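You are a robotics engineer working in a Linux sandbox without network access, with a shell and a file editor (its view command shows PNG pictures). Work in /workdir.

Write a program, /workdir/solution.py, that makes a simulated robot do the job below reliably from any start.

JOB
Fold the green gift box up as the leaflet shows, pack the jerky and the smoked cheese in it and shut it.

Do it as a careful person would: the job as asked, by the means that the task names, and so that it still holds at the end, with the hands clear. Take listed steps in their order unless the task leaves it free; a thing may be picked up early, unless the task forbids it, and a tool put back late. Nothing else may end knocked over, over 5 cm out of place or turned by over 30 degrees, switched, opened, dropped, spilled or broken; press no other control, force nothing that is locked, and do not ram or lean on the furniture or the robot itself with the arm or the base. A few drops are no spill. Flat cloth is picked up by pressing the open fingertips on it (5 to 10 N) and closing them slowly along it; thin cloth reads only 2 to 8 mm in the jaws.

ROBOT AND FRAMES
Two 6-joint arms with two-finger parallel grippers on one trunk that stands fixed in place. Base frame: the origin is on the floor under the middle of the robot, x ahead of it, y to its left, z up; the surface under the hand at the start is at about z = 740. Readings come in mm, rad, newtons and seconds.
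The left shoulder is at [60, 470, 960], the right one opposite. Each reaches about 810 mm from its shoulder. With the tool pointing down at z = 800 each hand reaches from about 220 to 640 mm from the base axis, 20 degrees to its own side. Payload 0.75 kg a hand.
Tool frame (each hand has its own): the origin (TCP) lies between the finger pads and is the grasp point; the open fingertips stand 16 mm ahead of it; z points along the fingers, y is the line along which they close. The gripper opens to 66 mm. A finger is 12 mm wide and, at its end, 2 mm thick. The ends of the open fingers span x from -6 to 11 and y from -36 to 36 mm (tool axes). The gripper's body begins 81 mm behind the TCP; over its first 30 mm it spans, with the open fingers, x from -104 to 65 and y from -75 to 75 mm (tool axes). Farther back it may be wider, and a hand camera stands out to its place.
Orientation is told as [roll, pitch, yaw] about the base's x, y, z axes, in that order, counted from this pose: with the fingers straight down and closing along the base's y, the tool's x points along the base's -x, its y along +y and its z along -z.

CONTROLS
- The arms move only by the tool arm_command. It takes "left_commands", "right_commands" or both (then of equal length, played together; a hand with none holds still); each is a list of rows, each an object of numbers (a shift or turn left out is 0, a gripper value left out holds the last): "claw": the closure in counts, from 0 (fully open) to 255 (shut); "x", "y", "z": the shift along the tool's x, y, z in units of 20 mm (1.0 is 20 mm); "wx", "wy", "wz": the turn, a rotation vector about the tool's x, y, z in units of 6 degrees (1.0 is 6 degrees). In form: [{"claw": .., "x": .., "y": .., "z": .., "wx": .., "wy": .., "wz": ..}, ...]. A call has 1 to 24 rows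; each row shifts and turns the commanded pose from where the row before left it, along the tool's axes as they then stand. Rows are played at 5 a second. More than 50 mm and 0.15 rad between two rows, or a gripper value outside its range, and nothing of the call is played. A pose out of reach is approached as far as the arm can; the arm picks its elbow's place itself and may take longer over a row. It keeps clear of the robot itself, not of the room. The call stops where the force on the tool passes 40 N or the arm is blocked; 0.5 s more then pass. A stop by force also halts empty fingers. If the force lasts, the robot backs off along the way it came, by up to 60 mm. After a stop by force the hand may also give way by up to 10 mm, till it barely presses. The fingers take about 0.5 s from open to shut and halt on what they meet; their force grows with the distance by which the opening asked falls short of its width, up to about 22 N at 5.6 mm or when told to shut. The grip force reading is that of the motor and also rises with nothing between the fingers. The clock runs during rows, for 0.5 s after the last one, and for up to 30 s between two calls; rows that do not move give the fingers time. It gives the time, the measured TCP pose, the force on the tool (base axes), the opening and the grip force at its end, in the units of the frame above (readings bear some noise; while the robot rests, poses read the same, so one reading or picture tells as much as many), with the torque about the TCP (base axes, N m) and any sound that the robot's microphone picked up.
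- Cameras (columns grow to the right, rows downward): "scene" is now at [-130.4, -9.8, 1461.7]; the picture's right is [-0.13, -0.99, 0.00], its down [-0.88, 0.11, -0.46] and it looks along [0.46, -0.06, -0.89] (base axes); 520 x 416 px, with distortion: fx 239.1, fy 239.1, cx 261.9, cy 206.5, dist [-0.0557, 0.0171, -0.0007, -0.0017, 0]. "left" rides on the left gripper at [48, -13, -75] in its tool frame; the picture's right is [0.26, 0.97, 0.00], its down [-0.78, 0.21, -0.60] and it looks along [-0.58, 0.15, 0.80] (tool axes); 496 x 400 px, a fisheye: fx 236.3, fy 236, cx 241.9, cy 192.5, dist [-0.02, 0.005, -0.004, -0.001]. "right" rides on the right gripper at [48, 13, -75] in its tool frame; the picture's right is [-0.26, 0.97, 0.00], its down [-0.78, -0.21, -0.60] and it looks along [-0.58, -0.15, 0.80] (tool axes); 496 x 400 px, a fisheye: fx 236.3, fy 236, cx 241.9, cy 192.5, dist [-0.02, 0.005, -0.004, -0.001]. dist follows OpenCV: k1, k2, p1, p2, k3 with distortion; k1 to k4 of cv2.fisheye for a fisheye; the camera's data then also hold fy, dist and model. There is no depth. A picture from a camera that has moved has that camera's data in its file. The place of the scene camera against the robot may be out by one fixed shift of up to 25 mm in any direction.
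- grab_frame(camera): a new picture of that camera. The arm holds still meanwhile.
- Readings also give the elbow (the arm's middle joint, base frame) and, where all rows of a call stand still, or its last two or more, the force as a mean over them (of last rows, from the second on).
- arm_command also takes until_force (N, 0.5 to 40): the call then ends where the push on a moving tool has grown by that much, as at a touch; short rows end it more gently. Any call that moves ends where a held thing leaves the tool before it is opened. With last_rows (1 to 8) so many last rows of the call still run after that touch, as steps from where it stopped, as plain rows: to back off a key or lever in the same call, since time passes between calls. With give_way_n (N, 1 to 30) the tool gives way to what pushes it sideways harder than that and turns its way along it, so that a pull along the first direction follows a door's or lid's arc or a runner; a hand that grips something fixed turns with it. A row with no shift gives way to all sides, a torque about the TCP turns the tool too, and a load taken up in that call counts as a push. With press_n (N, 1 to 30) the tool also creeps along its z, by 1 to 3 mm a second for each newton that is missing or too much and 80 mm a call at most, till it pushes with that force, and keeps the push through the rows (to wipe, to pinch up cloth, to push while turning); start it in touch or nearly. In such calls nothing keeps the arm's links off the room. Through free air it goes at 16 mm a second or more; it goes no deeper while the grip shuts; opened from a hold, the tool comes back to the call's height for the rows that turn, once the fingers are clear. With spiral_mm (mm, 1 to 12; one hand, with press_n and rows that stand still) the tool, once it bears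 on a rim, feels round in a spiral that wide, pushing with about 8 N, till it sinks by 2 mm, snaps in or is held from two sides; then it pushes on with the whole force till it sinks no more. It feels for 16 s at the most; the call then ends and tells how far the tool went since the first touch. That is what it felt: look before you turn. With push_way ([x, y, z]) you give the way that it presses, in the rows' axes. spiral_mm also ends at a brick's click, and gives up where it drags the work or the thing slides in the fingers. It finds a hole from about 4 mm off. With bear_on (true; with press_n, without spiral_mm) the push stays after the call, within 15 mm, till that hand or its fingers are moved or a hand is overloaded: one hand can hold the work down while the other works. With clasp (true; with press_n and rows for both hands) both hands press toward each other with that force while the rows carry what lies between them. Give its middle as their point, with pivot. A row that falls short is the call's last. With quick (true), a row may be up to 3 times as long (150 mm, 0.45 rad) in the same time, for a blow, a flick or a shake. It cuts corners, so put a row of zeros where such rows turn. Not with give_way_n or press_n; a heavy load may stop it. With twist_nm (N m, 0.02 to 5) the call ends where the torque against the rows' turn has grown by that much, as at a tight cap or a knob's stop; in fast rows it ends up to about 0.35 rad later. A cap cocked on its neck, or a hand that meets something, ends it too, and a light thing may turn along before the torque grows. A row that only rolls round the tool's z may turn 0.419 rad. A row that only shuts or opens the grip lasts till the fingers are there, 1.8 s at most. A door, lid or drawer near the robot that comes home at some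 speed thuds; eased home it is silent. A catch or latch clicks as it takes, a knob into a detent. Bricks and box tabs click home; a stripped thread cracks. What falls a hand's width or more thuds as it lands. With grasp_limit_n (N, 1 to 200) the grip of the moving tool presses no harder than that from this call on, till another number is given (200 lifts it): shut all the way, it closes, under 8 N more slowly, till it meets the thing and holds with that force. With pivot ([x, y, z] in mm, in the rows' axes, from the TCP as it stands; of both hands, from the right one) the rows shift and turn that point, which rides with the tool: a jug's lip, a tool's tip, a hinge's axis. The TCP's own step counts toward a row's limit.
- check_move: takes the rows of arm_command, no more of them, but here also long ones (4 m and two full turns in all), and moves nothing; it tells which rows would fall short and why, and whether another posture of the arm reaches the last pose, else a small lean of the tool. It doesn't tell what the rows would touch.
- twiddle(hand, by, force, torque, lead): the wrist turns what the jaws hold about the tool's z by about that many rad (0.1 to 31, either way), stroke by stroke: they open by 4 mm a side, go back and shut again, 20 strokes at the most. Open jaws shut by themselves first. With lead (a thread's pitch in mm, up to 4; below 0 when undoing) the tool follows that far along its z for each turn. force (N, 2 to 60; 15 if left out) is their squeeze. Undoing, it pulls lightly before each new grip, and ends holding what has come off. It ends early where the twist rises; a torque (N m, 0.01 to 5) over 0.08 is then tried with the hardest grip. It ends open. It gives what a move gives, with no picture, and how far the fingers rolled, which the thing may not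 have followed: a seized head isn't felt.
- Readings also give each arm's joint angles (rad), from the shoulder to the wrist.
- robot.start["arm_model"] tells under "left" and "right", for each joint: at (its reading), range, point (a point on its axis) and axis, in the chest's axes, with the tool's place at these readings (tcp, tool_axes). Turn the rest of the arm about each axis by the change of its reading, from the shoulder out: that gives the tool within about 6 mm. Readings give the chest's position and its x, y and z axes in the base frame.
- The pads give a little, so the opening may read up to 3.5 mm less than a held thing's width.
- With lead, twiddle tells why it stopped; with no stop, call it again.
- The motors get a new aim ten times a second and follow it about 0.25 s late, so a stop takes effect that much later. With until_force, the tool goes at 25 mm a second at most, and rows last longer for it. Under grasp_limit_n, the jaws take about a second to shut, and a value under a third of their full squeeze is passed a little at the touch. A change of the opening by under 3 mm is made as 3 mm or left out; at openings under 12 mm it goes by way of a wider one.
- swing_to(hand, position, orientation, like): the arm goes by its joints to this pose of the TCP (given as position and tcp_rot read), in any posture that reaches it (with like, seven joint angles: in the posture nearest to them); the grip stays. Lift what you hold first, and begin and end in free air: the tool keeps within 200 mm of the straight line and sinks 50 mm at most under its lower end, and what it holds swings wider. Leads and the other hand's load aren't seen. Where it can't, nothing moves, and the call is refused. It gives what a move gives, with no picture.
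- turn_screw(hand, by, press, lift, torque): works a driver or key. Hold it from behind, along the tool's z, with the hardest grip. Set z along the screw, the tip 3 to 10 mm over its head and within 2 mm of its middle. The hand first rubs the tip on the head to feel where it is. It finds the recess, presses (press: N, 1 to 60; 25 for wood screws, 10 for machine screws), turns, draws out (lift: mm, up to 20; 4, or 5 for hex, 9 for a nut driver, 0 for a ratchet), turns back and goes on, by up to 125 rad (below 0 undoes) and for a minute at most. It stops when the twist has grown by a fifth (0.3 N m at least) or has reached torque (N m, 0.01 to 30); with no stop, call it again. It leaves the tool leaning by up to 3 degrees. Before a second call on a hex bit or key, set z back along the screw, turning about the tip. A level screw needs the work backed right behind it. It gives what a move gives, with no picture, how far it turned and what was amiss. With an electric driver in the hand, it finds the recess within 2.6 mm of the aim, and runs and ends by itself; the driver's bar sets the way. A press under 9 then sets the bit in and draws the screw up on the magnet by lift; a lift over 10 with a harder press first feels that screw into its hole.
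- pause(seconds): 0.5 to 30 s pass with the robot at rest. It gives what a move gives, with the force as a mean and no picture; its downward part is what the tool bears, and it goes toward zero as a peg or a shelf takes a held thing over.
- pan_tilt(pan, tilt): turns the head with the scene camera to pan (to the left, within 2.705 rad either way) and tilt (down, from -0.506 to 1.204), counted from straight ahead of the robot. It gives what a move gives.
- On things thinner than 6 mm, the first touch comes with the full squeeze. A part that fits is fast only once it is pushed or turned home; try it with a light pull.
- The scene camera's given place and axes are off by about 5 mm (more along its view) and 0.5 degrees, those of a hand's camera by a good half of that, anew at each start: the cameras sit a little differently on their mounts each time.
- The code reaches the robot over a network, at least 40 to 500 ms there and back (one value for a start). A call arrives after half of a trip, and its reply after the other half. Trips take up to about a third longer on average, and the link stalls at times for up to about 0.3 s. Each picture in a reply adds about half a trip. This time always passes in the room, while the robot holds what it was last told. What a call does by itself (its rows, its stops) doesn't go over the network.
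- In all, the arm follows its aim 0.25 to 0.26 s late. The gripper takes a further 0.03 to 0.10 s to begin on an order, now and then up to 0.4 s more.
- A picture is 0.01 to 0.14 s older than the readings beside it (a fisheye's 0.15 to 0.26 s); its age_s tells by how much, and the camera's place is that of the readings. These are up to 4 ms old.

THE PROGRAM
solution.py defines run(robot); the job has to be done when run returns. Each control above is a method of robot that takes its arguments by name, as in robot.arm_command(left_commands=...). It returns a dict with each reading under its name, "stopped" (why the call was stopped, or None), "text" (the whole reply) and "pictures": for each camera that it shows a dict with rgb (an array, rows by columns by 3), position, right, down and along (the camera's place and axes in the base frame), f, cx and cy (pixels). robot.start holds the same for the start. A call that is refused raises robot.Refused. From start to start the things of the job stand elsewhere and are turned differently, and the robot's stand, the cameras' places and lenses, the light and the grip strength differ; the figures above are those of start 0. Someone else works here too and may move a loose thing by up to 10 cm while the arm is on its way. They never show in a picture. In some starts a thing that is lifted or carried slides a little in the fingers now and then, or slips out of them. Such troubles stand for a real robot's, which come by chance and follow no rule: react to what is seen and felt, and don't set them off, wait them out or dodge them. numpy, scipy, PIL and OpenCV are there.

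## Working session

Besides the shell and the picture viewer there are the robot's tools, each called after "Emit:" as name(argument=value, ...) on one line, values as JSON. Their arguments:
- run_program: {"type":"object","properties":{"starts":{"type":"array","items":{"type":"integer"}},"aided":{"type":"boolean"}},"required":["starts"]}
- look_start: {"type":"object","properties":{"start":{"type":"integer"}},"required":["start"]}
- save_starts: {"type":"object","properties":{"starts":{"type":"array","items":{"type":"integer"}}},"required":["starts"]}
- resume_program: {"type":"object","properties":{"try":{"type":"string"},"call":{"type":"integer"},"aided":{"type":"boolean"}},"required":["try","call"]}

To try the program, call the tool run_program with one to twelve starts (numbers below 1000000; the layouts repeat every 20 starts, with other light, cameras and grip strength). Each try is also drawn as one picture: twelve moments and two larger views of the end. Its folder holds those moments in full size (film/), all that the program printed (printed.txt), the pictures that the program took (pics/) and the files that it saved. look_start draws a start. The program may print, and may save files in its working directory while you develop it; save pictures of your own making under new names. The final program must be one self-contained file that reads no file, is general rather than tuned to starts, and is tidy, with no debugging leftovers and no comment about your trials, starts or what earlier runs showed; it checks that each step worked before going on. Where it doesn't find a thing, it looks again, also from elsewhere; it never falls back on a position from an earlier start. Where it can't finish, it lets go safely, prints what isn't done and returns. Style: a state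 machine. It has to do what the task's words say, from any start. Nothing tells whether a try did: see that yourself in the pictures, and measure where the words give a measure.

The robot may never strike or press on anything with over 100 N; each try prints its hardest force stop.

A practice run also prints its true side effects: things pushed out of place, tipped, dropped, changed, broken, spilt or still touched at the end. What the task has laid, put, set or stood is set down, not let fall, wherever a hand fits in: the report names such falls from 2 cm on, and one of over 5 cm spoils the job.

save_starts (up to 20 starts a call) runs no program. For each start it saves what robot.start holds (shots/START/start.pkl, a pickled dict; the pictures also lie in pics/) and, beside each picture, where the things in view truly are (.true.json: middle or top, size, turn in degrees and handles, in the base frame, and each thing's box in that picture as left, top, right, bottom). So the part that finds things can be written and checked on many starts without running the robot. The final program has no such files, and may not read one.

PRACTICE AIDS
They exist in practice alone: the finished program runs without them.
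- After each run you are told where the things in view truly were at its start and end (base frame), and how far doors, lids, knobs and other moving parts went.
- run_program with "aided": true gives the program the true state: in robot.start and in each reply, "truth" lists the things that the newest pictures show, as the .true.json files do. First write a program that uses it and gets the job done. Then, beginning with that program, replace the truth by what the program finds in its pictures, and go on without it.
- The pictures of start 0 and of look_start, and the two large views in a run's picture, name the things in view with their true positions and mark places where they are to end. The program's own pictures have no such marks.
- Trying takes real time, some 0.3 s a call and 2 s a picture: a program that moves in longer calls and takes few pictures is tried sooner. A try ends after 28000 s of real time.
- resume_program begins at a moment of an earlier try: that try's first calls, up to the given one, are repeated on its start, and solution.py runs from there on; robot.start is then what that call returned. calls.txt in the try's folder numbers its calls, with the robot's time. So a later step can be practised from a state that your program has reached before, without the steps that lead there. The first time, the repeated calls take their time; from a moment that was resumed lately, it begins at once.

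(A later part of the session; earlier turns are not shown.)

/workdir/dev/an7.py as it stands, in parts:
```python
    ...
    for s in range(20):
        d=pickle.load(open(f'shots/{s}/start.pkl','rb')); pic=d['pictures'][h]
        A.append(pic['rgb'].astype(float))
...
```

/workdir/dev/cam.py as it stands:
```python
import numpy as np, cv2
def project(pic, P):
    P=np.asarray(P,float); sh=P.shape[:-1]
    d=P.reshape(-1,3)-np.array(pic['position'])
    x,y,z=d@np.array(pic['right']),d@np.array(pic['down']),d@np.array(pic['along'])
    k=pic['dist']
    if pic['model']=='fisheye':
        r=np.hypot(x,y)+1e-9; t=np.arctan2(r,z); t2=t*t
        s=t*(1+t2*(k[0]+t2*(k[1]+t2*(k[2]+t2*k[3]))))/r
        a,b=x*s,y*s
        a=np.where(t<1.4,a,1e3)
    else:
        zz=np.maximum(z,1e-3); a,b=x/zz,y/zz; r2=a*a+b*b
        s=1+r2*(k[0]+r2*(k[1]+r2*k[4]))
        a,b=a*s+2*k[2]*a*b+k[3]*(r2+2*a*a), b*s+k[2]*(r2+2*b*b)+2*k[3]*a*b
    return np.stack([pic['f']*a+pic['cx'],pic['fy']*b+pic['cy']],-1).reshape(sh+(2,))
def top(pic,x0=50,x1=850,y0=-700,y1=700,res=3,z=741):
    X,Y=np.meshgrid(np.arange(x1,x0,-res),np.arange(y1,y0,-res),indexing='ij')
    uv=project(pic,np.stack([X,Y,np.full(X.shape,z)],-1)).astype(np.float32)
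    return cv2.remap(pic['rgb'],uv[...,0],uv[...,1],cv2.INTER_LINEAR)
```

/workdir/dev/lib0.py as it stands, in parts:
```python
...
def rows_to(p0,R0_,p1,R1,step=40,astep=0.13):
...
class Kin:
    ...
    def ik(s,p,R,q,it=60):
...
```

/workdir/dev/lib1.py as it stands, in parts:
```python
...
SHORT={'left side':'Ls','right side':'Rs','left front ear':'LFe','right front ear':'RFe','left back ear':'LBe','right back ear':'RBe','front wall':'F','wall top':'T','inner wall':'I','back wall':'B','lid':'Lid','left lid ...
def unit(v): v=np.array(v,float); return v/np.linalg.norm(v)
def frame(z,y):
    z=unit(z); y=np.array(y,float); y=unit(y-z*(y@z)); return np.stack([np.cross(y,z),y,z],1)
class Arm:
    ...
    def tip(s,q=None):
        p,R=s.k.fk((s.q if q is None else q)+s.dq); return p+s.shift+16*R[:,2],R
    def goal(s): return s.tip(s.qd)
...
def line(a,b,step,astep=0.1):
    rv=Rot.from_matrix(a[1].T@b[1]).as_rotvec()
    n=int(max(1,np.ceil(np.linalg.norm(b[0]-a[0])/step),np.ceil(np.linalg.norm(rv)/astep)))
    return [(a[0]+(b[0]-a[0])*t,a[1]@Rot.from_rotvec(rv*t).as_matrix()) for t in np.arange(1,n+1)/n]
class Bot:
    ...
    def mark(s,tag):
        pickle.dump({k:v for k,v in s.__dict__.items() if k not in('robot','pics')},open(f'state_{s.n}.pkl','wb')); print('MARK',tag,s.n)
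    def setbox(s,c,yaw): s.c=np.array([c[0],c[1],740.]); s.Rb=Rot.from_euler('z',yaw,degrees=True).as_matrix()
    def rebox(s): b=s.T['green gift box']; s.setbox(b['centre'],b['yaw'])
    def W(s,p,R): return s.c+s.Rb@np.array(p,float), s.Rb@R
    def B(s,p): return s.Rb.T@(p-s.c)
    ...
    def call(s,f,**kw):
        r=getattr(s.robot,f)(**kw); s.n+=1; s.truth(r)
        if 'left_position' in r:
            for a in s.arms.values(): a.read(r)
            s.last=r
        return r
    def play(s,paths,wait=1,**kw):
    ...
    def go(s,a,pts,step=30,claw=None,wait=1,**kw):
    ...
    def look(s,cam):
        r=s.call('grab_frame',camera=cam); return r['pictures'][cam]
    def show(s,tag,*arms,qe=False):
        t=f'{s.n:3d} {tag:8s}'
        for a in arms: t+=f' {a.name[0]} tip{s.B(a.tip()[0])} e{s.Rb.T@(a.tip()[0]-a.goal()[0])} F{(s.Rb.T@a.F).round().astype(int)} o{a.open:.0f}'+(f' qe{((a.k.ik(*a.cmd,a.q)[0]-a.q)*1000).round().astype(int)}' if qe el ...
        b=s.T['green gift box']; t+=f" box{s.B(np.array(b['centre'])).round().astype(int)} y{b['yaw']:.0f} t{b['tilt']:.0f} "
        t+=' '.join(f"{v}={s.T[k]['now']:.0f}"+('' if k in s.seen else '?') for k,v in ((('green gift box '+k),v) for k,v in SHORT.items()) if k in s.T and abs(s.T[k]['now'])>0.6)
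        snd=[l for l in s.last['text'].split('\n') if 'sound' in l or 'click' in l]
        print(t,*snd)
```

```bash
cd /workdir && echo "012_start0 21" > dev/resume.txt && cat > solution.py <<'E'
import sys; sys.path.insert(0,'/workdir/dev')
from lib1 import *
def run(robot):
    b=Bot(robot,pickle.load(open('/workdir/dev/cal0.pkl','rb'))); L,R=b.L,b.R
    b.rebox()
    O=frame([0,-.05,-1],[1,0,0]); L.frozen=False
    b.go(L,[([112,60,10],O),([112,60,90],O)]); b.show('up',L)
    H=frame([0,-.6,-1],[1,0,0])
    b.go(L,[([-40,65,60],H),([-40,65,12],H)],claw=255,step=20)
    b.go(L,[([-40,65,2],H)],step=4); L.frozen=True; b.go(L,[([-40,65,2],H,[0,0,-22])]); b.show('hold',L)
    Q=frame([0,.15,-1],[-1,0,0])
    def P(al):
        a=np.radians(al)
        if al<=90: return ([86.5+53*np.cos(a)+1.5-33,-45,53*np.sin(a)-16],Q)
        return ([86.5+37*np.cos(a)+1.5-33,-45,37*np.sin(a)+1.5],Q)
    b.go(R,[([100,-150,150],Q),([114,-45,80],Q),([114,-45,6],Q)],claw=0); b.show('pre',R); b.mark('pre')
    for seg in ([25,35,45],[55,65,75],[85,90]): b.go(R,[P(a) for a in seg],step=8); b.show('sweep',R)
    b.look('left')
    for top in (110,130,150,None):
        b.go(R,[([105,-45,45],Q),([110,-45,65],Q)],step=15); b.show('back',R)
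        b.call('pause',seconds=2); b.show('wait',R)
        if top is None: break
        b.go(R,[([116,-45,50],Q),([116,-45,15],Q)]+[P(a) for a in range(50,top+1,10)],step=15); b.show('sweep',R)
    b.mark('end')
E
```

```text
(no output)
```

Emit:
resume_program(try="012_start0", call=21, aided=true)

```text
start 0: the program ran to its end; ended at 100 s after 21 calls; force stops 0; side effects: jerky box is still touched; picture: runs/013_start0/film.png
truly, at the start (base frame, mm): green gift box middle [338.0, 16.0, 741.0], turned 1.0 degrees; jerky middle [381.0, -315.0, 750.0], turned 174.0 degrees; green gift box inside top [338.0, 17.0, 743.0], turned 1.0 degrees; smoked cheese middle [466.0, -228.0, 751.0], turned 161.0 degrees; green gift box left side middle [224.0, 14.0, 741.0], turned to -0.0 degrees (shut 90.0, open 0.0); green gift box back wall middle [336.0, 124.0, 741.0], turned to -0.0 degrees (shut 90.0, open 0.0); green gift box left back ear middle [223.0, 122.0, 741.0], turned to 0.0 degrees (shut 90.0, open 0.0); green gift box front wall middle [339.0, -93.0, 741.0], turned to -0.0 degrees (shut 90.0, open 0.0); green gift box left front ear middle [226.0, -93.0, 741.0], turned to -0.0 degrees (shut 90.0, open 0.0); condenser middle [408.0, -513.0, 748.0], turned -90.0 degrees; green gift box wall top middle [340.0, -122.0, 741.0], turned to -0.0 degrees (shut 90.0, open 0.0); breaker points middle [333.0, -513.0, 748.0], turned -90.0 degrees; green gift box right side middle [451.0, 17.0, 741.0], turned to -0.0 degrees (shut 90.0, open 0.0); green gift box inner wall middle [340.0, -152.0, 741.0], turned to -0.0 degrees (shut 90.0, open 0.0); green gift box right back ear middle [449.0, 125.0, 741.0], turned to 0.0 degrees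 (shut 90.0, open 0.0); green gift box right front ear middle [452.0, -90.0, 741.0], turned to -0.0 degrees (shut 90.0, open 0.0)
truly, at the end (base frame, mm): green gift box middle [334.0, 13.0, 741.0], turned -2.0 degrees; jerky middle [381.0, -315.0, 750.0], turned 174.0 degrees; green gift box inside top [334.0, 15.0, 743.0], turned -2.0 degrees; smoked cheese middle [466.0, -228.0, 751.0], turned 161.0 degrees; green gift box back wall middle [337.0, 121.0, 742.0], turned to 0.0 degrees (shut 90.0, open 0.0); green gift box right side middle [436.0, 10.0, 763.0], turned to 53.6 degrees (shut 90.0, open 0.0); green gift box right front ear middle [433.0, -97.0, 763.0], turned to -0.0 degrees (shut 90.0, open 0.0); green gift box left back ear middle [224.0, 124.0, 742.0], turned to 0.0 degrees (shut 90.0, open 0.0); green gift box left side middle [221.0, 16.0, 742.0], turned to 0.0 degrees (shut 90.0, open 0.0); green gift box right back ear middle [439.0, 118.0, 763.0], turned to 0.0 degrees (shut 90.0, open 0.0); green gift box lid middle [340.0, 224.0, 742.0], turned to -0.0 degrees (shut 90.0, open 0.0); green gift box front wall middle [331.0, -95.0, 742.0], turned to 0.0 degrees (shut 90.0, open 0.0); gift box leaflet middle [598.0, 36.0, 873.0], turned -91.0 degrees; green gift box left lid wing middle [238.0, 231.0, 742.0], turned to 0.0 degrees (shut 90.0, open 0.0); green gift box wall top middle [330.0, -125.0, 742.0], turned to -0.0 degrees (shut 90.0, open 0.0); green gift box inner wall middle [329.0, -154.0, 742.0], turned to -0.0 degrees (shut 90.0, open 0.0)
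truly, parts that move: green gift box left side turns from 90 (shut) to 0 (open) degrees: -0 at the start, -0 to -0 on the way, 0 at the end; green gift box back wall turns from 90 (shut) to 0 (open) degrees: -0 at the start, -0 to 0.3 on the way, 0 at the end; green gift box left back ear turns from 90 (shut) to 0 (open) degrees: 0 at the start, 0 to 0 on the way, 0 at the end; green gift box front wall turns from 90 (shut) to 0 (open) degrees: -0 at the start, -0 to 0.1 on the way, 0 at the end; green gift box left front ear turns from 90 (shut) to 0 (open) degrees: -0 at the start, -0 to -0 on the way, 0 at the end; green gift box wall top turns from 90 (shut) to 0 (open) degrees: -0 at the start, -0 to -0 on the way, -0 at the end; green gift box right side turns from 90 (shut) to 0 (open) degrees: -0 at the start, -0 to 107 on the way, 53.6 at the end; green gift box inner wall turns from 90 (shut) to 0 (open) degrees: -0 at the start, -0 to -0 on the way, -0 at the end
 22 up       l tip[112.   57.8  87.6] e[-0.  -2.2 -2.4] F[ 0  0 -6] o66 box[-1  1  2] y0 t0 Rs=24
 25 hold     l tip[-37.4  59.7   7.5] e[ 2.6 -5.3  5.5] F[-4  7 30] o0 box[ 0 -1  1] y0 t0 Rs=24
 27 pre      r tip[114.5 -46.2   4. ] e[ 0.5 -1.2 -2. ] F[2 0 7] o66 box[ 0 -1  1] y1 t0 Rs=24
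MARK pre 27
 28 sweep    r tip[ 97.5 -50.   14.7] e[ 5.  -5.  -6.8] F[14 15 -7] o66 box[ 0 -2  1] y0 t0 Rs=35
 29 sweep    r tip[ 80.9 -55.2  29.5] e[ 12.2 -10.2  -5.7] F[14 12 -6] o66 box[-2 -4  1] y-1 t0 Rs=56
 30 sweep    r tip[ 70.2 -55.4  35. ] e[ 15.2 -10.4  -2. ] F[13  9 -3] o66 box[-2 -4  1] y-1 t0 Rs=69
 32 back     r tip[110.4 -47.6  59.2] e[ 0.4 -2.6 -5.8] F[-2 -2 -5] o66 box[-2 -4  1] y-1 t0 Rs=33
 33 wait     r tip[111.2 -47.2  60.6] e[ 1.2 -2.2 -4.4] F[-1 -1 -4] o66 box[-2 -4  1] y-1 t0 Rs=33
 34 sweep    r tip[ 57.6 -52.   37. ] e[15.2 -7.   0.7] F[12 10 -2] o66 box[-2 -4  1] y-1 t0 Rs=84
 35 back     r tip[112.9 -46.2  66.4] e[ 2.9 -1.2  1.4] F[-7 -7 -2] o66 box[-2 -4  1] y-1 t0 Rs=41
 36 wait     r tip[113.3 -45.9  67.1] e[ 3.3 -0.9  2.1] F[-6 -6 -2] o66 box[-2 -4  1] y-1 t0 Rs=41
 37 sweep    r tip[ 48.7 -51.3  34.6] e[17.5 -6.3  4.8] F[13 10 -1] o66 box[-2 -4  1] y-1 t0 Rs=96
 38 back     r tip[112.9 -47.7  62.9] e[ 2.9 -2.7 -2.1] F[-4 -4 -3] o66 box[-2 -5  1] y-1 t0 Rs=47
 39 wait     r tip[113.4 -47.5  63.9] e[ 3.4 -2.5 -1.1] F[-4 -4 -3] o66 box[-2 -5  1] y-1 t0 Rs=47
 40 sweep    r tip[ 43.9 -51.3  26.8] e[21.  -6.3  6.8] F[7 2 7] o66 box[-2 -5  1] y-2 t0 Rs=107
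 41 back     r tip[110.5 -46.4  62.7] e[ 0.5 -1.4 -2.3] F[-4 -4 -4] o66 box[-2 -5  1] y-2 t0 Rs=54
 42 wait     r tip[111.1 -46.2  63.6] e[ 1.1 -1.2 -1.4] F[-3 -3 -3] o66 box[-2 -5  1] y-2 t0 Rs=54
MARK end 42
```

```bash
cd /workdir && echo "013_start0 42" > dev/resume.txt && cat > solution.py <<'E'
import sys; sys.path.insert(0,'/workdir/dev')
from lib1 import *
def run(robot):
    b=Bot(robot,pickle.load(open('/workdir/dev/cal0.pkl','rb'))); L,R=b.L,b.R
    b.rebox()
    Q=frame([0,.15,-1],[-1,0,0])
    def P(al):
        a=np.radians(al); f=np.clip((al-50)/40,0,1)*3.5*np.array([-np.sin(a),0,np.cos(a)])
        if al<=90: return ([86.5+53*np.cos(a)+1.5-33,-45,53*np.sin(a)-16],Q,f)
        return ([86.5+37*np.cos(a)+1.5*np.sin(a)-33,-45,37*np.sin(a)+1.5-1.5*np.cos(a)],Q,f)
    for top,hold in ((100,25),(130,0),(160,0),(180,0),(195,0)):
        b.go(R,[([106,-45,50],Q),([106,-45,20],Q)]+[P(a) for a in range(50,top+1,10)],step=15); b.show('sweep',R)
        if hold: b.call('pause',seconds=hold); b.show('held',R)
        if top>=180: b.look('left')
        b.go(R,[P(a) for a in range(top-15,80,-15)]+[([95,-45,45],Q),([106,-45,65],Q)],step=15); b.show('back',R)
    b.call('pause',seconds=20); b.show('wait',R)
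    b.mark('end')
E
```

```text
(no output)
```

Emit:
resume_program(try="013_start0", call=42, aided=true)

```text
start 0: the program ran to its end; ended at 181 s after 14 calls; force stops 0; side effects: jerky box is still touched; picture: runs/014_start0/film.png
truly, at the start (base frame, mm): green gift box middle [338.0, 16.0, 741.0], turned 1.0 degrees; jerky middle [381.0, -315.0, 750.0], turned 174.0 degrees; green gift box inside top [338.0, 17.0, 743.0], turned 1.0 degrees; smoked cheese middle [466.0, -228.0, 751.0], turned 161.0 degrees; green gift box left side middle [224.0, 14.0, 741.0], turned to -0.0 degrees (shut 90.0, open 0.0); green gift box back wall middle [336.0, 124.0, 741.0], turned to -0.0 degrees (shut 90.0, open 0.0); green gift box left back ear middle [223.0, 122.0, 741.0], turned to 0.0 degrees (shut 90.0, open 0.0); green gift box front wall middle [339.0, -93.0, 741.0], turned to -0.0 degrees (shut 90.0, open 0.0); green gift box left front ear middle [226.0, -93.0, 741.0], turned to -0.0 degrees (shut 90.0, open 0.0); condenser middle [408.0, -513.0, 748.0], turned -90.0 degrees; green gift box wall top middle [340.0, -122.0, 741.0], turned to -0.0 degrees (shut 90.0, open 0.0); breaker points middle [333.0, -513.0, 748.0], turned -90.0 degrees; green gift box right side middle [451.0, 17.0, 741.0], turned to -0.0 degrees (shut 90.0, open 0.0); green gift box inner wall middle [340.0, -152.0, 741.0], turned to -0.0 degrees (shut 90.0, open 0.0); green gift box right back ear middle [449.0, 125.0, 741.0], turned to 0.0 degrees (shut 90.0, open 0.0); green gift box right front ear middle [452.0, -90.0, 741.0], turned to -0.0 degrees (shut 90.0, open 0.0)
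truly, at the end (base frame, mm): green gift box middle [327.0, 9.0, 741.0], turned -6.0 degrees; jerky middle [381.0, -315.0, 750.0], turned 174.0 degrees; green gift box inside top [327.0, 11.0, 743.0], turned -6.0 degrees; smoked cheese middle [466.0, -228.0, 751.0], turned 161.0 degrees; green gift box back wall middle [338.0, 117.0, 742.0], turned to 0.1 degrees (shut 90.0, open 0.0); green gift box right side middle [418.0, -1.0, 768.0], turned to 79.9 degrees (shut 90.0, open 0.0); green gift box left back ear middle [226.0, 128.0, 742.0], turned to 0.0 degrees (shut 90.0, open 0.0); green gift box right front ear middle [407.0, -108.0, 767.0], turned to -1.3 degrees (shut 90.0, open 0.0); green gift box left side middle [215.0, 21.0, 742.0], turned to 0.0 degrees (shut 90.0, open 0.0); green gift box right back ear middle [430.0, 106.0, 767.0], turned to -1.3 degrees (shut 90.0, open 0.0); green gift box lid middle [349.0, 219.0, 742.0], turned to -0.1 degrees (shut 90.0, open 0.0); green gift box left lid wing middle [248.0, 233.0, 742.0], turned to 0.0 degrees (shut 90.0, open 0.0); green gift box front wall middle [316.0, -99.0, 742.0], turned to 0.1 degrees (shut 90.0, open 0.0); gift box leaflet middle [598.0, 36.0, 873.0], turned -91.0 degrees; green gift box wall top middle [313.0, -129.0, 742.0], turned to -0.0 degrees (shut 90.0, open 0.0); green gift box left front ear middle [204.0, -86.0, 742.0], turned to 0.0 degrees (shut 90.0, open 0.0)
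truly, parts that move: green gift box left side turns from 90 (shut) to 0 (open) degrees: -0 at the start, -0 to -0 on the way, 0 at the end; green gift box back wall turns from 90 (shut) to 0 (open) degrees: -0 at the start, -0 to 0.2 on the way, 0.1 at the end; green gift box left back ear turns from 90 (shut) to 0 (open) degrees: 0 at the start, 0 to 0 on the way, 0 at the end; green gift box front wall turns from 90 (shut) to 0 (open) degrees: -0 at the start, -0 to 0.1 on the way, 0.1 at the end; green gift box left front ear turns from 90 (shut) to 0 (open) degrees: -0 at the start, -0 to -0 on the way, 0 at the end; green gift box wall top turns from 90 (shut) to 0 (open) degrees: -0 at the start, -0 to -0 on the way, -0 at the end; green gift box right side turns from 90 (shut) to 0 (open) degrees: -0 at the start, -0 to 138.6 on the way, 79.9 at the end; green gift box inner wall turns from 90 (shut) to 0 (open) degrees: -0 at the start, -0 to -0 on the way, -0 at the end
 43 sweep    r tip[ 46.1 -47.6  31.8] e[-2.5 -2.6 -6.4] F[14 11 -6] o66 box[-1 -1  1] y-2 t0 Rs=104
 44 held     r tip[ 43.7 -48.5  33.4] e[-4.9 -3.5 -4.8] F[ 9  5 -4] o66 box[-3 -1  1] y-3 t0 Rs=104
 45 back     r tip[108.4 -46.3  69.4] e[ 2.4 -1.3  4.4] F[-11 -11   1] o66 box[-3 -1  1] y-3 t0 Rs=59
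 46 sweep    r tip[ 31.  -46.6  28.1] e[ 0.2 -1.6 -2.7] F[12 11 -3] o66 box[-4 -2  1] y-4 t0 Rs=125
 47 back     r tip[108.2 -46.2  65.2] e[ 2.2 -1.1  0.2] F[-7 -8  0] o66 box[-4 -2  1] y-4 t0 Rs=65
 48 sweep    r tip[ 26.4 -43.9  22.9] e[7.2 1.1 7.3] F[ 5  3 12] o66 box[-4 -2  1] y-4 t0 Rs=137 RFe=-5 RBe=-5
 49 back     r tip[106.8 -47.6  63.9] e[ 0.8 -2.6 -1.1] F[-7 -6 -1] o66 box[-4 -2  1] y-4 t0 Rs=73 RFe=-1 RBe=-1
 50 sweep    r tip[ 31.4 -42.9  16.9] e[14.9  2.1 13.9] F[ 4  3 18] o66 box[-4 -2  1] y-4 t0 Rs=139 RFe=-8 RBe=-8
 52 back     r tip[108.  -47.9  65.2] e[ 2.  -2.9  0.2] F[-7 -7 -2] o66 box[-6 -3  1] y-5 t0 Rs=78 RFe=-1 RBe=-1
 53 sweep    r tip[ 35.1 -43.5  11.9] e[18.3  1.5 15.3] F[ 0 -3 18] o66 box[-6 -3  1] y-5 t0 Rs=138 RFe=-8 RBe=-8
 55 back     r tip[107.6 -46.8  69.4] e[ 1.6 -1.8  4.4] F[-11 -11   0] o66 box[-7 -4  1] y-6 t0 Rs=80 RFe=-1 RBe=-1
 56 wait     r tip[109.5 -46.4  69.6] e[ 3.5 -1.4  4.6] F[-3 -3  1] o66 box[-7 -4  1] y-6 t0 Rs=80 RFe=-1 RBe=-1
MARK end 56
```

```bash
cd /workdir
python3 - <<'E'
import sys,pickle,cv2,numpy as np; sys.path.insert(0,'dev')
from cam import *
ims=[]
for s in range(20):
    r=pickle.load(open(f'shots/{s}/start.pkl','rb')); pic=r['pictures']['scene']
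    im=top(pic,x0=100,x1=850,y0=-800,y1=800,res=4)[:,:,::-1].copy()
    im=(255*(im/255.)**0.75).astype(np.uint8)
    for y in(-400,0,400): cv2.line(im,(int((800-y)/4),180),(int((800-y)/4),188),(0,0,255),1)
    cv2.putText(im,str(s),(5,20),0,.6,(0,0,255),2); ims.append(im)
cv2.imwrite('v.png',np.vstack([np.hstack(ims[i:i+4]) for i in range(0,20,4)]))
E
```

```text
(no output)
```

View /workdir/v.png

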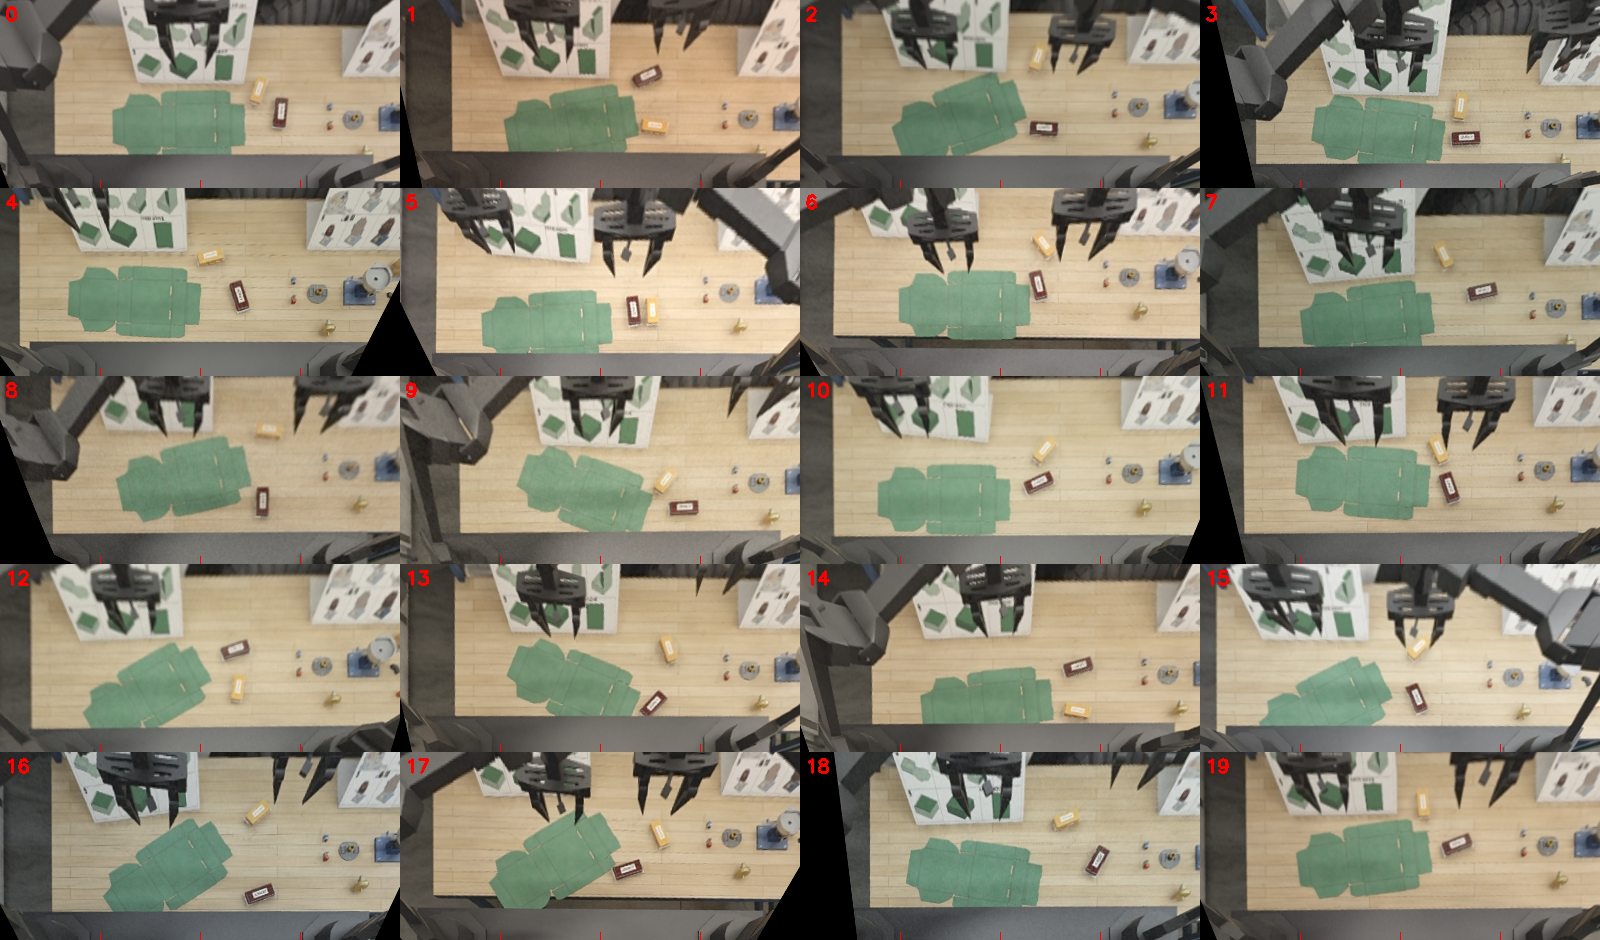

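```bash
cd /workdir
cat > dev/lib2.py <<'E'
from lib1 import *
rad=np.radians
def lean(az,deg,y):
    """fingers down, the wrist leaning deg toward azimuth az (deg)"""
    return frame([-np.sin(rad(deg))*np.cos(rad(az)),-np.sin(rad(deg))*np.sin(rad(az)),-np.cos(rad(deg))],y)
def rot(axis,deg): return Rot.from_rotvec(unit(axis)*rad(deg)).as_matrix()
U,V,Z=np.eye(3)
class B2(Bot):
    def path(s,a,pts,step=30,astep=0.1):
        cur=a.goal(); P=[]; f0=a.push; c0=a.claw
        for p,R,*f in pts:
            nx=s.W(p,R); Q=line(cur,nx,step,astep); cur=nx
            f1=s.Rb@np.array(f[0],float) if f and f[0] is not None else np.zeros(3)
            c1=f[1] if len(f)>1 else c0
            Q+=[Q[-1]]*int(max(0,np.ceil(np.linalg.norm(f1-f0)/4)-len(Q)))
            P+=[(p,R,f0+(f1-f0)*(i+1)/len(Q),c0+(c1-c0)*(i+1)/len(Q)) for i,(p,R) in enumerate(Q)]; f0=f1; c0=c1
        return P
    def go(s,a,pts,step=30,claw=None,wait=1,astep=0.1,**kw):
        if claw is not None: a.claw=claw
        r=s.play({a:s.path(a,pts,step,astep)},wait,**kw); s.flog(a); return r
    def both(s,l,r,step=30,wait=1,**kw):
        r=s.play({s.L:s.path(s.L,l,step),s.R:s.path(s.R,r,step)},wait,**kw); s.flog(s.L); s.flog(s.R); return r
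    def flog(s,a):
        if not a.push.any() and s.B(a.tip()[0])[2]>12:
            with open('flog.txt','a') as f: print(a.name,*a.dir.round(2),*((a.k.ik(*a.cmd,a.q)[0]-a.q)*1000).round(1),*a.q.round(3),file=f)
    def here(s,a): p,R=a.goal(); return s.B(p),s.Rb.T@R
    def ang(s,k): return s.T['green gift box '+{v:k for k,v in SHORT.items()}[k]]['now']
    def press(s,a,p,R,f,claw=None):
        p=np.array(p,float); a.frozen=False
        s.go(a,[(p+[0,0,14],R)],claw=claw,step=25,wait=0); s.go(a,[(p,R)],step=5,wait=0); a.frozen=True
        s.go(a,[(p,R,[0,0,-f])])
    def lift(s,a,h,claw=None):
        p,R=s.here(a); s.go(a,[(p,R)],wait=0); a.frozen=False; s.go(a,[(p+[0,0,h],R)],claw=claw,wait=0)
    def drag(s,c,yaw,f=10):
        L,R=s.L,s.R; pl=np.array([0,200,3.]); pr=np.array([0,-110,3.])
        Ol=s.Rb.T@frame(-Z,U); Or=s.Rb.T@lean(-110,25,-U)
        s.both([(pl+[0,0,60],Ol,None,255),(pl+[0,0,14],Ol)],[(pr+[0,0,60],Or,None,255),(pr+[0,0,14],Or)],step=40)
        s.both([(pl,Ol),(pl,Ol,-f*Z)],[(pr,Or),(pr,Or,-f*Z)],step=5); s.show('press',L,R)
        tl,tr=s.B(L.tip()[0]),s.B(R.tip()[0]); Wl,Wr=s.Rb@Ol,s.Rb@Or
        y0=np.degrees(np.arctan2(s.Rb[1,0],s.Rb[0,0])); c0=s.c.copy(); c=np.r_[c,740.]
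        n=int(max(np.linalg.norm(c-c0),abs(rad(yaw-y0))*200)/12)+1; P={L:[],R:[]}
        for t in np.arange(1,n+1)/n:
            for a,p,O in((L,tl,Wl),(R,tr,Wr)):
                w=c0+(c-c0)*t+rot(Z,y0+(yaw-y0)*t)@p; d=w-(P[a][-1][0] if P[a] else a.goal()[0]); d[2]=0
                P[a].append((w,O,-f*Z+0.45*f*unit(d)))
        s.play(P); s.setbox(c,yaw); s.show('drag',L,R)
        s.both([(*s.here(L),-f*Z)],[(*s.here(R),-f*Z)],wait=0)
        s.both([s.here(L),(s.here(L)[0]+60*Z,s.here(L)[1])],[s.here(R),(s.here(R)[0]+60*Z,s.here(R)[1])]); s.show('up',L,R)
E
cat > solution.py <<'E'
import sys; sys.path.insert(0,'/workdir/dev')
from lib2 import *
def run(robot):
    b=B2(robot,pickle.load(open('/workdir/dev/cal0.pkl','rb'))); L,R=b.L,b.R
    print(L.k.rng.round(2).tolist())
    b.drag([320,170],0); b.mark('dragged'); b.rebox()
    b.go(L,[([-40,0,130],frame(-Z,U),None,0)])
    p,O=L.cmd
    for z in (758,790):
        P=[(np.array([260,170,z]),O)]+[(np.array([x,170,z]),O) for x in range(250,120,-10)]
        rows=[];cur=(p,O)
        for q in P: rows+=rows_to(*cur,*q,step=400); cur=q
        r=b.call('check_move',left_commands=rows); print(r['text'][:900])
    b.look('left')
    b.go(L,[([-90,-100,200],frame([-.3,0,-1],-V))]); b.call('pause',seconds=0.5); b.look('left'); print(L.tip())
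    b.go(L,[([40,-100,130],frame([-.6,0,-1],-V))]); b.call('pause',seconds=0.5); b.look('left'); print(L.tip())
E
```

```text
(no output)
```

Emit:
run_program(starts=[0], aided=true)

```text
start 0: the program ran to its end; ended at 24 s after 15 calls; force stops 0; side effects: none; picture: runs/015_start0/film.png
truly, at the start (base frame, mm): green gift box middle [338.0, 16.0, 741.0], turned 1.0 degrees; jerky middle [381.0, -315.0, 750.0], turned 174.0 degrees; green gift box inside top [338.0, 17.0, 743.0], turned 1.0 degrees; smoked cheese middle [466.0, -228.0, 751.0], turned 161.0 degrees; green gift box left side middle [224.0, 14.0, 741.0], turned to -0.0 degrees (shut 90.0, open 0.0); green gift box back wall middle [336.0, 124.0, 741.0], turned to -0.0 degrees (shut 90.0, open 0.0); green gift box left back ear middle [223.0, 122.0, 741.0], turned to 0.0 degrees (shut 90.0, open 0.0); green gift box front wall middle [339.0, -93.0, 741.0], turned to -0.0 degrees (shut 90.0, open 0.0); green gift box left front ear middle [226.0, -93.0, 741.0], turned to -0.0 degrees (shut 90.0, open 0.0); condenser middle [408.0, -513.0, 748.0], turned -90.0 degrees; green gift box wall top middle [340.0, -122.0, 741.0], turned to -0.0 degrees (shut 90.0, open 0.0); breaker points middle [333.0, -513.0, 748.0], turned -90.0 degrees; green gift box right side middle [451.0, 17.0, 741.0], turned to -0.0 degrees (shut 90.0, open 0.0); green gift box inner wall middle [340.0, -152.0, 741.0], turned to -0.0 degrees (shut 90.0, open 0.0); green gift box right back ear middle [449.0, 125.0, 741.0], turned to 0.0 degrees (shut 90.0, open 0.0); green gift box right front ear middle [452.0, -90.0, 741.0], turned to -0.0 degrees (shut 90.0, open 0.0)
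truly, at the end (base frame, mm): green gift box middle [330.0, 159.0, 742.0], turned 1.0 degrees; jerky middle [381.0, -315.0, 750.0], turned 174.0 degrees; green gift box inside top [330.0, 161.0, 743.0], turned 1.0 degrees; smoked cheese middle [466.0, -228.0, 751.0], turned 161.0 degrees; green gift box front wall middle [333.0, 51.0, 742.0], turned to -0.0 degrees (shut 90.0, open 0.0); green gift box wall top middle [333.0, 21.0, 742.0], turned to 0.3 degrees (shut 90.0, open 0.0); green gift box inner wall middle [334.0, -9.0, 742.0], turned to -0.0 degrees (shut 90.0, open 0.0); green gift box left front ear middle [220.0, 49.0, 742.0], turned to 0.0 degrees (shut 90.0, open 0.0); green gift box right front ear middle [446.0, 54.0, 742.0], turned to 0.0 degrees (shut 90.0, open 0.0); green gift box back wall middle [328.0, 267.0, 742.0], turned to -0.0 degrees (shut 90.0, open 0.0); green gift box right side middle [443.0, 161.0, 742.0], turned to 0.0 degrees (shut 90.0, open 0.0); green gift box right back ear middle [441.0, 269.0, 742.0], turned to -0.0 degrees (shut 90.0, open 0.0); green gift box left side middle [217.0, 156.0, 742.0], turned to 0.0 degrees (shut 90.0, open 0.0); green gift box left back ear middle [215.0, 264.0, 742.0], turned to 0.0 degrees (shut 90.0, open 0.0); green gift box lid middle [325.0, 370.0, 741.0], turned to 0.0 degrees (shut 90.0, open 0.0); green gift box right lid wing middle [428.0, 376.0, 742.0], turned to 0.1 degrees (shut 90.0, open 0.0)
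truly, parts that move: green gift box left side turns from 90 (shut) to 0 (open) degrees: -0 at the start, -0 to -0 on the way, 0 at the end; green gift box back wall turns from 90 (shut) to 0 (open) degrees: -0 at the start, -0 to -0 on the way, -0 at the end; green gift box left back ear turns from 90 (shut) to 0 (open) degrees: 0 at the start, 0 to 0 on the way, 0 at the end; green gift box front wall turns from 90 (shut) to 0 (open) degrees: -0 at the start, -0 to -0 on the way, -0 at the end; green gift box left front ear turns from 90 (shut) to 0 (open) degrees: -0 at the start, -0 to -0 on the way, 0 at the end; green gift box wall top turns from 90 (shut) to 0 (open) degrees: -0 at the start, -0 to 0.3 on the way, 0.3 at the end; green gift box right side turns from 90 (shut) to 0 (open) degrees: -0 at the start, -0 to -0 on the way, 0 at the end; green gift box inner wall turns from 90 (shut) to 0 (open) degrees: -0 at the start, -0 to -0 on the way, -0 at the end
[[-3.05, 3.05], [-1.82, 1.22], [0.03, 3.11], [-3.05, 3.05], [-1.83, 2.2], [-3.05, 3.05]]
  2 press    l tip[ -3.3 199.    2.7] e[-3.3 -1.  -0.3] F[-4  1 12] o0 r tip[   2.6 -111.3    6.2] e[ 2.6 -1.3  3.2] F[-5 -9 17] o0 box[2 2 2] y1 t0 
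  3 drag     l tip[ -7.6 201.    3. ] e[-4.3  2.   0.2] F[ 5 -3  1] o0 r tip[  10.  -114.1    6.6] e[ 7.4 -2.8  0.3] F[ -3 -16  18] o0 box[ 10 -11   2] y1 t0 
  5 up       l tip[ -1.9 194.8  63.6] e[ 1.4 -4.3  0.9] F[-1 -1 -6] o0 r tip[   5.7 -114.4   59.5] e[ 3.1 -3.1 -6.7] F[ 2  1 -6] o0 box[ 10 -11   2] y1 t0 
MARK dragged 5
left hand would fall short: row 1, 2, 3, 4, 5, 6, 7, 8, 9, 10, 11, 12, 13, 14 (row 1: the arm would meet the other arm; short by 117.0 mm and 0.0 rad; no clear posture reaches the last pose from here)
left hand would fall short: row 1, 2, 3, 4, 5, 6, 7, 8, 9, 10, 11, 12, 13, 14 (row 1: the arm would meet the other arm; short by 84.0 mm and 0.0 rad; no clear posture reaches the last pose from here)
(array([307.7, 149.1, 897.1]), array([[ 0.6,  0.8, -0.1],
       [ 0.8, -0.6, -0. ],
       [-0.1, -0.1, -1. ]]))
(array([364.2, 198.6, 857. ]), array([[ 0.6,  0.7, -0.3],
       [ 0.7, -0.7, -0.3],
       [-0.4, -0. , -0.9]]))
```

```bash
cd /workdir && cat > solution.py <<'E'
import sys,re; sys.path.insert(0,'/workdir/dev')
from lib2 import *
def run(robot):
    b=B2(robot,pickle.load(open('/workdir/dev/cal0.pkl','rb'))); L,R=b.L,b.R
    def q(PL,PR):
        kw={}
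        for a,P in((L,PL),(R,PR)):
            cur=a.cmd; rows=[]
            for p,O in P:
                nx=(np.array(p,float)-16*O[:,2],O); rows+=rows_to(*cur,*nx,step=4000,astep=7); cur=nx
            kw[a.name+'_commands']=rows
        try: t=robot.check_move(**kw)['text']
        except robot.Refused as e: return None,str(e)
        m=re.search(r'row (\d+):([^;]*)',t); return (int(m[1])-1,m[2]) if m else (None,'')
    X={'+u':-V,'-u':V,'+v':U,'-v':-U}
    home=[R.tip()]*24
    for cam in X:
      for z in (742,775,800):
        xs=[330]+list(range(300,70,-10)); i,t=q([([x,170,z],frame(-Z,X[cam])) for x in xs],home); print('plate cam',cam,z,None if i is None else xs[i],t[-30:])
    for cl,ll in(('+v',0),('-v',0),('-u',0),('+v',30),('-u',30),('-u',50)):
        o=''
        for cr,lr in(('-v',0),('+v',0),('-u',0),('-v',30),('+v',30),('-u',30),('-v',50),('+v',50),('-u',50)):
            ds=list(range(250,10,-10)); Ol=lean(90,ll,X[cl]); Or=lean(-90,lr,X[cr])
            i,t=q([([340,d,750],Ol) for d in ds],[([340,0,750],Or)]*24); o+=f' R{cr}{lr}:{None if i is None else ds[i]}'+('' if 'other arm' in t else t[:20])
        print('L',cl,ll,o)
E
```

```text
(no output)
```

Emit:
run_program(starts=[0], aided=true)

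```text
start 0: the program ran to its end; ended at 11 s after 66 calls; force stops 0; side effects: none; picture: runs/016_start0/film.png
truly, at the start (base frame, mm): green gift box middle [338.0, 16.0, 741.0], turned 1.0 degrees; jerky middle [381.0, -315.0, 750.0], turned 174.0 degrees; green gift box inside top [338.0, 17.0, 743.0], turned 1.0 degrees; smoked cheese middle [466.0, -228.0, 751.0], turned 161.0 degrees; green gift box left side middle [224.0, 14.0, 741.0], turned to -0.0 degrees (shut 90.0, open 0.0); green gift box back wall middle [336.0, 124.0, 741.0], turned to -0.0 degrees (shut 90.0, open 0.0); green gift box left back ear middle [223.0, 122.0, 741.0], turned to 0.0 degrees (shut 90.0, open 0.0); green gift box front wall middle [339.0, -93.0, 741.0], turned to -0.0 degrees (shut 90.0, open 0.0); green gift box left front ear middle [226.0, -93.0, 741.0], turned to -0.0 degrees (shut 90.0, open 0.0); condenser middle [408.0, -513.0, 748.0], turned -90.0 degrees; green gift box wall top middle [340.0, -122.0, 741.0], turned to -0.0 degrees (shut 90.0, open 0.0); breaker points middle [333.0, -513.0, 748.0], turned -90.0 degrees; green gift box right side middle [451.0, 17.0, 741.0], turned to -0.0 degrees (shut 90.0, open 0.0); green gift box inner wall middle [340.0, -152.0, 741.0], turned to -0.0 degrees (shut 90.0, open 0.0); green gift box right back ear middle [449.0, 125.0, 741.0], turned to 0.0 degrees (shut 90.0, open 0.0); green gift box right front ear middle [452.0, -90.0, 741.0], turned to -0.0 degrees (shut 90.0, open 0.0)
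truly, at the end (base frame, mm): green gift box middle [338.0, 16.0, 741.0], turned 1.0 degrees; jerky middle [381.0, -315.0, 750.0], turned 174.0 degrees; green gift box inside top [338.0, 17.0, 743.0], turned 1.0 degrees; smoked cheese middle [466.0, -228.0, 751.0], turned 161.0 degrees; green gift box left side middle [224.0, 14.0, 741.0], turned to -0.0 degrees (shut 90.0, open 0.0); green gift box back wall middle [336.0, 124.0, 741.0], turned to -0.0 degrees (shut 90.0, open 0.0); green gift box left back ear middle [223.0, 122.0, 741.0], turned to 0.0 degrees (shut 90.0, open 0.0); green gift box front wall middle [339.0, -93.0, 741.0], turned to -0.0 degrees (shut 90.0, open 0.0); green gift box left front ear middle [226.0, -93.0, 741.0], turned to -0.0 degrees (shut 90.0, open 0.0); green gift box wall top middle [340.0, -122.0, 741.0], turned to -0.0 degrees (shut 90.0, open 0.0); condenser middle [408.0, -513.0, 748.0], turned -90.0 degrees; green gift box right side middle [451.0, 17.0, 741.0], turned to -0.0 degrees (shut 90.0, open 0.0); breaker points middle [333.0, -513.0, 748.0], turned -90.0 degrees; green gift box inner wall middle [340.0, -152.0, 741.0], turned to -0.0 degrees (shut 90.0, open 0.0); green gift box right back ear middle [449.0, 125.0, 741.0], turned to 0.0 degrees (shut 90.0, open 0.0); green gift box right front ear middle [452.0, -90.0, 741.0], turned to -0.0 degrees (shut 90.0, open 0.0)
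truly, parts that move: green gift box left side turns from 90 (shut) to 0 (open) degrees: -0 at the start, -0 to -0 on the way, -0 at the end; green gift box back wall turns from 90 (shut) to 0 (open) degrees: -0 at the start, -0 to -0 on the way, -0 at the end; green gift box left back ear turns from 90 (shut) to 0 (open) degrees: 0 at the start, 0 to 0 on the way, 0 at the end; green gift box front wall turns from 90 (shut) to 0 (open) degrees: -0 at the start, -0 to -0 on the way, -0 at the end; green gift box left front ear turns from 90 (shut) to 0 (open) degrees: -0 at the start, -0 to -0 on the way, -0 at the end; green gift box wall top turns from 90 (shut) to 0 (open) degrees: -0 at the start, -0 to -0 on the way, -0 at the end; green gift box right side turns from 90 (shut) to 0 (open) degrees: -0 at the start, -0 to -0 on the way, -0 at the end; green gift box inner wall turns from 90 (shut) to 0 (open) degrees: -0 at the start, -0 to -0 on the way, -0 at the end
plate cam +u 742 200 rm would meet the robot's body
plate cam +u 775 190 rm would meet the robot's body
plate cam +u 800 180 rm would meet the robot's body
plate cam -u 742 220 rm would meet the robot's body
plate cam -u 775 190 rm would meet the robot's body
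plate cam -u 800 180 rm would meet the robot's body
plate cam +v 742 230 rm would meet the robot's body
plate cam +v 775 230 rm would meet the robot's body
plate cam +v 800 220 rm would meet the robot's body
plate cam -v 742 230 rm would meet the robot's body
plate cam -v 775 230 rm would meet the robot's body
plate cam -v 800 210 rm would meet the robot's body
L +v 0  R-v0:130 R+v0:130 R-u0:130 R-v30:70 R+v30:60 R-u30:60 R-v50:20 R+v50:None R-u50:None
L -v 0  R-v0:120 R+v0:80 R-u0:80 R-v30:70 R+v30:None R-u30:None R-v50:20 R+v50:None R-u50:None
L -u 0  R-v0:120 R+v0:80 R-u0:80 R-v30:70 R+v30:None R-u30:None R-v50:20 R+v50:None R-u50:None
L +v 30  R-v0:70 R+v0:70 R-u0:70 R-v30:None R+v30:None R-u30:None R-v50:None R+v50:None R-u50:None
L -u 30  R-v0:50 R+v0:None R-u0:None R-v30:None R+v30:None R-u30:None R-v50:None R+v50:None R-u50:None
L -u 50  R-v0:None R+v0:None R-u0:None R-v30:None R+v30:None R-u30:None R-v50:None R+v50:None R-u50:None
```

```bash
cd /workdir
cat >> dev/lib2.py <<'E'
    def stroke(s,a,H,o,Lp,sg,a0,top,P=20,d=8,tag=''):
        """H hinge point, o outward, sg: tool y = sg*o. inner fingertip stays pressed d inside the hinge"""
        def S(phi,g):
            t=rad(phi); y=np.cos(t)*o+np.sin(t)*Z; O=frame(np.sin(t)*o-np.cos(t)*Z,sg*y)
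            return (*s.W(H-d*o+3*Z+g/2*y,O),-P*Z)
        edge=lambda al: np.array([Lp*np.cos(rad(al))+d,Lp*np.sin(rad(al))-1.5])
        h0=edge(a0)@[np.sin(rad(2)),np.cos(rad(2))]
        def geo(al):
            e=edge(al); g=np.sqrt(e@e-h0*h0); return np.degrees(np.arctan2(e[1],e[0])-np.arctan2(h0,g)),g
        tab=np.array([geo(x) for x in np.arange(a0,110,1.)]); G=lambda p: np.interp(p,tab[:,0],tab[:,1])
        if not getattr(a,'frozen',False):
            p,O,_=S(-2,66); s.press(a,s.B(p),s.Rb.T@O,P,claw=0); s.show('press',a)
        a.claw=255; s.play({a:[S(-2,g) for g in np.linspace(66,G(-2),4)[1:]]},wait=2,grasp_limit_n=12); s.show('close',a)
        s.play({a:[S(p,G(p)) for p in np.linspace(-2,top,int(top/4)+2)[1:]]},wait=3); s.show('roll',a)
        a.claw=0; g1=max(a.open,45); n=int(top/6)+2
        s.play({a:[S(p,g) for p,g in zip(np.linspace(top,-2,n)[1:],np.minimum(66,np.linspace(g1,g1+2*(66-g1),n)[1:]))]},wait=1); s.show('open',a)
    def sweep(s,a,H,o,Lp,sg,a0,hold=3):
        O=frame(-Z,sg*o)
        def P(al):
            t=rad(al); n=-np.sin(t)*o+np.cos(t)*Z; f=np.interp(al,[a0,a0+10,90,135],[1,3,3,5])
            if al<=90: p=(Lp*np.cos(t)+1.5)*o+max(3,Lp*np.sin(t)-16)*Z; F=-f*o
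            else: p=(Lp-16)*(np.cos(t)*o+np.sin(t)*Z)+1.5*Z-1.5*n; F=f*n
            return (H+p-33*o,O,F)
        s.go(a,[s.here(a)],wait=0); a.frozen=False
        s.go(a,[P(x) for x in np.linspace(a0,90,8)],step=10); s.show('sweep',a)
        s.go(a,[P(x) for x in np.linspace(100,140,5)],step=10); s.call('pause',seconds=hold); s.show('sweep',a)
        s.go(a,[P(x)[:2] for x in (120,100,80)]+[(H+(Lp*.45-33)*o+(Lp+15)*Z,O)],step=15); s.show('back',a)
    def carry(s,a,p,O,c,yaw):
        p=np.array(p,float)
        s.go(a,[(p+50*Z,O),(p,O)],claw=0); a.claw=255; s.play({a:[a.goal()]*4},grasp_limit_n=15); s.show('pinch',a)
        s.go(a,[(p+3*Z,O)],wait=0); s.setbox(c,yaw); s.go(a,[(p+3*Z,O),(p,O)],step=15); s.show('carry',a)
        a.claw=0; s.play({a:[a.goal()]*2}); s.go(a,[(p+50*Z,O)]); s.show('off',a)
    def ear(s,a,su,sv,hold=3):
        H=np.array([su*86.5,sv*78.3,28])
        def P(al,dz=0,du=0):
            e=np.cos(rad(al))*sv*V-np.sin(rad(al))*su*U; x=su*e
            return (H+35*e+dz*Z+du*su*U,frame(-Z,np.cross(-Z,x)))
        s.go(a,[P(0,50,5),P(0,0,5)],claw=100); s.show('ear',a)
        a.claw=255; s.play({a:s.path(a,[P(0)])*4},grasp_limit_n=15); s.show('pinch',a)
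        s.go(a,[P(x) for x in range(8,137,8)],astep=.145); s.call('pause',seconds=hold); s.show('turn',a)
        s.go(a,[P(x) for x in range(128,79,-8)],astep=.145,wait=0); a.claw=100; s.play({a:[a.goal()]*2}); s.go(a,[P(80,50)]); s.show('off',a)
E
cat > solution.py <<'E'
import sys; sys.path.insert(0,'/workdir/dev')
from lib2 import *
def run(robot):
    b=B2(robot,pickle.load(open('/workdir/dev/cal0.pkl','rb'))); L,R=b.L,b.R
    b.drag([328,175],0); b.rebox(); b.mark('dragged')
    Hd=lean(-100,35,V)
    for su in (1,-1):
        o=su*U; H=o*86.5+45*V; sg=-su
        b.go(L,[(H+25*o+90*Z,frame(-Z,sg*o))],claw=0)
        b.press(R,[0,-55,3],Hd,18); b.show('hold',R); b.rebox()
        b.stroke(L,H,o,53.2,sg,0,24); b.stroke(L,H,o,53.2,sg,11,38); b.mark('strokes')
        b.sweep(L,H,o,53.2,sg,25); b.lift(R,60); b.rebox(); b.mark('side')
        if su==1: b.carry(L,[89,30,28],frame(-Z,-U),[368,170],0); b.rebox(); b.mark('carried')
    b.look('left')
E
```

```text
(no output)
```

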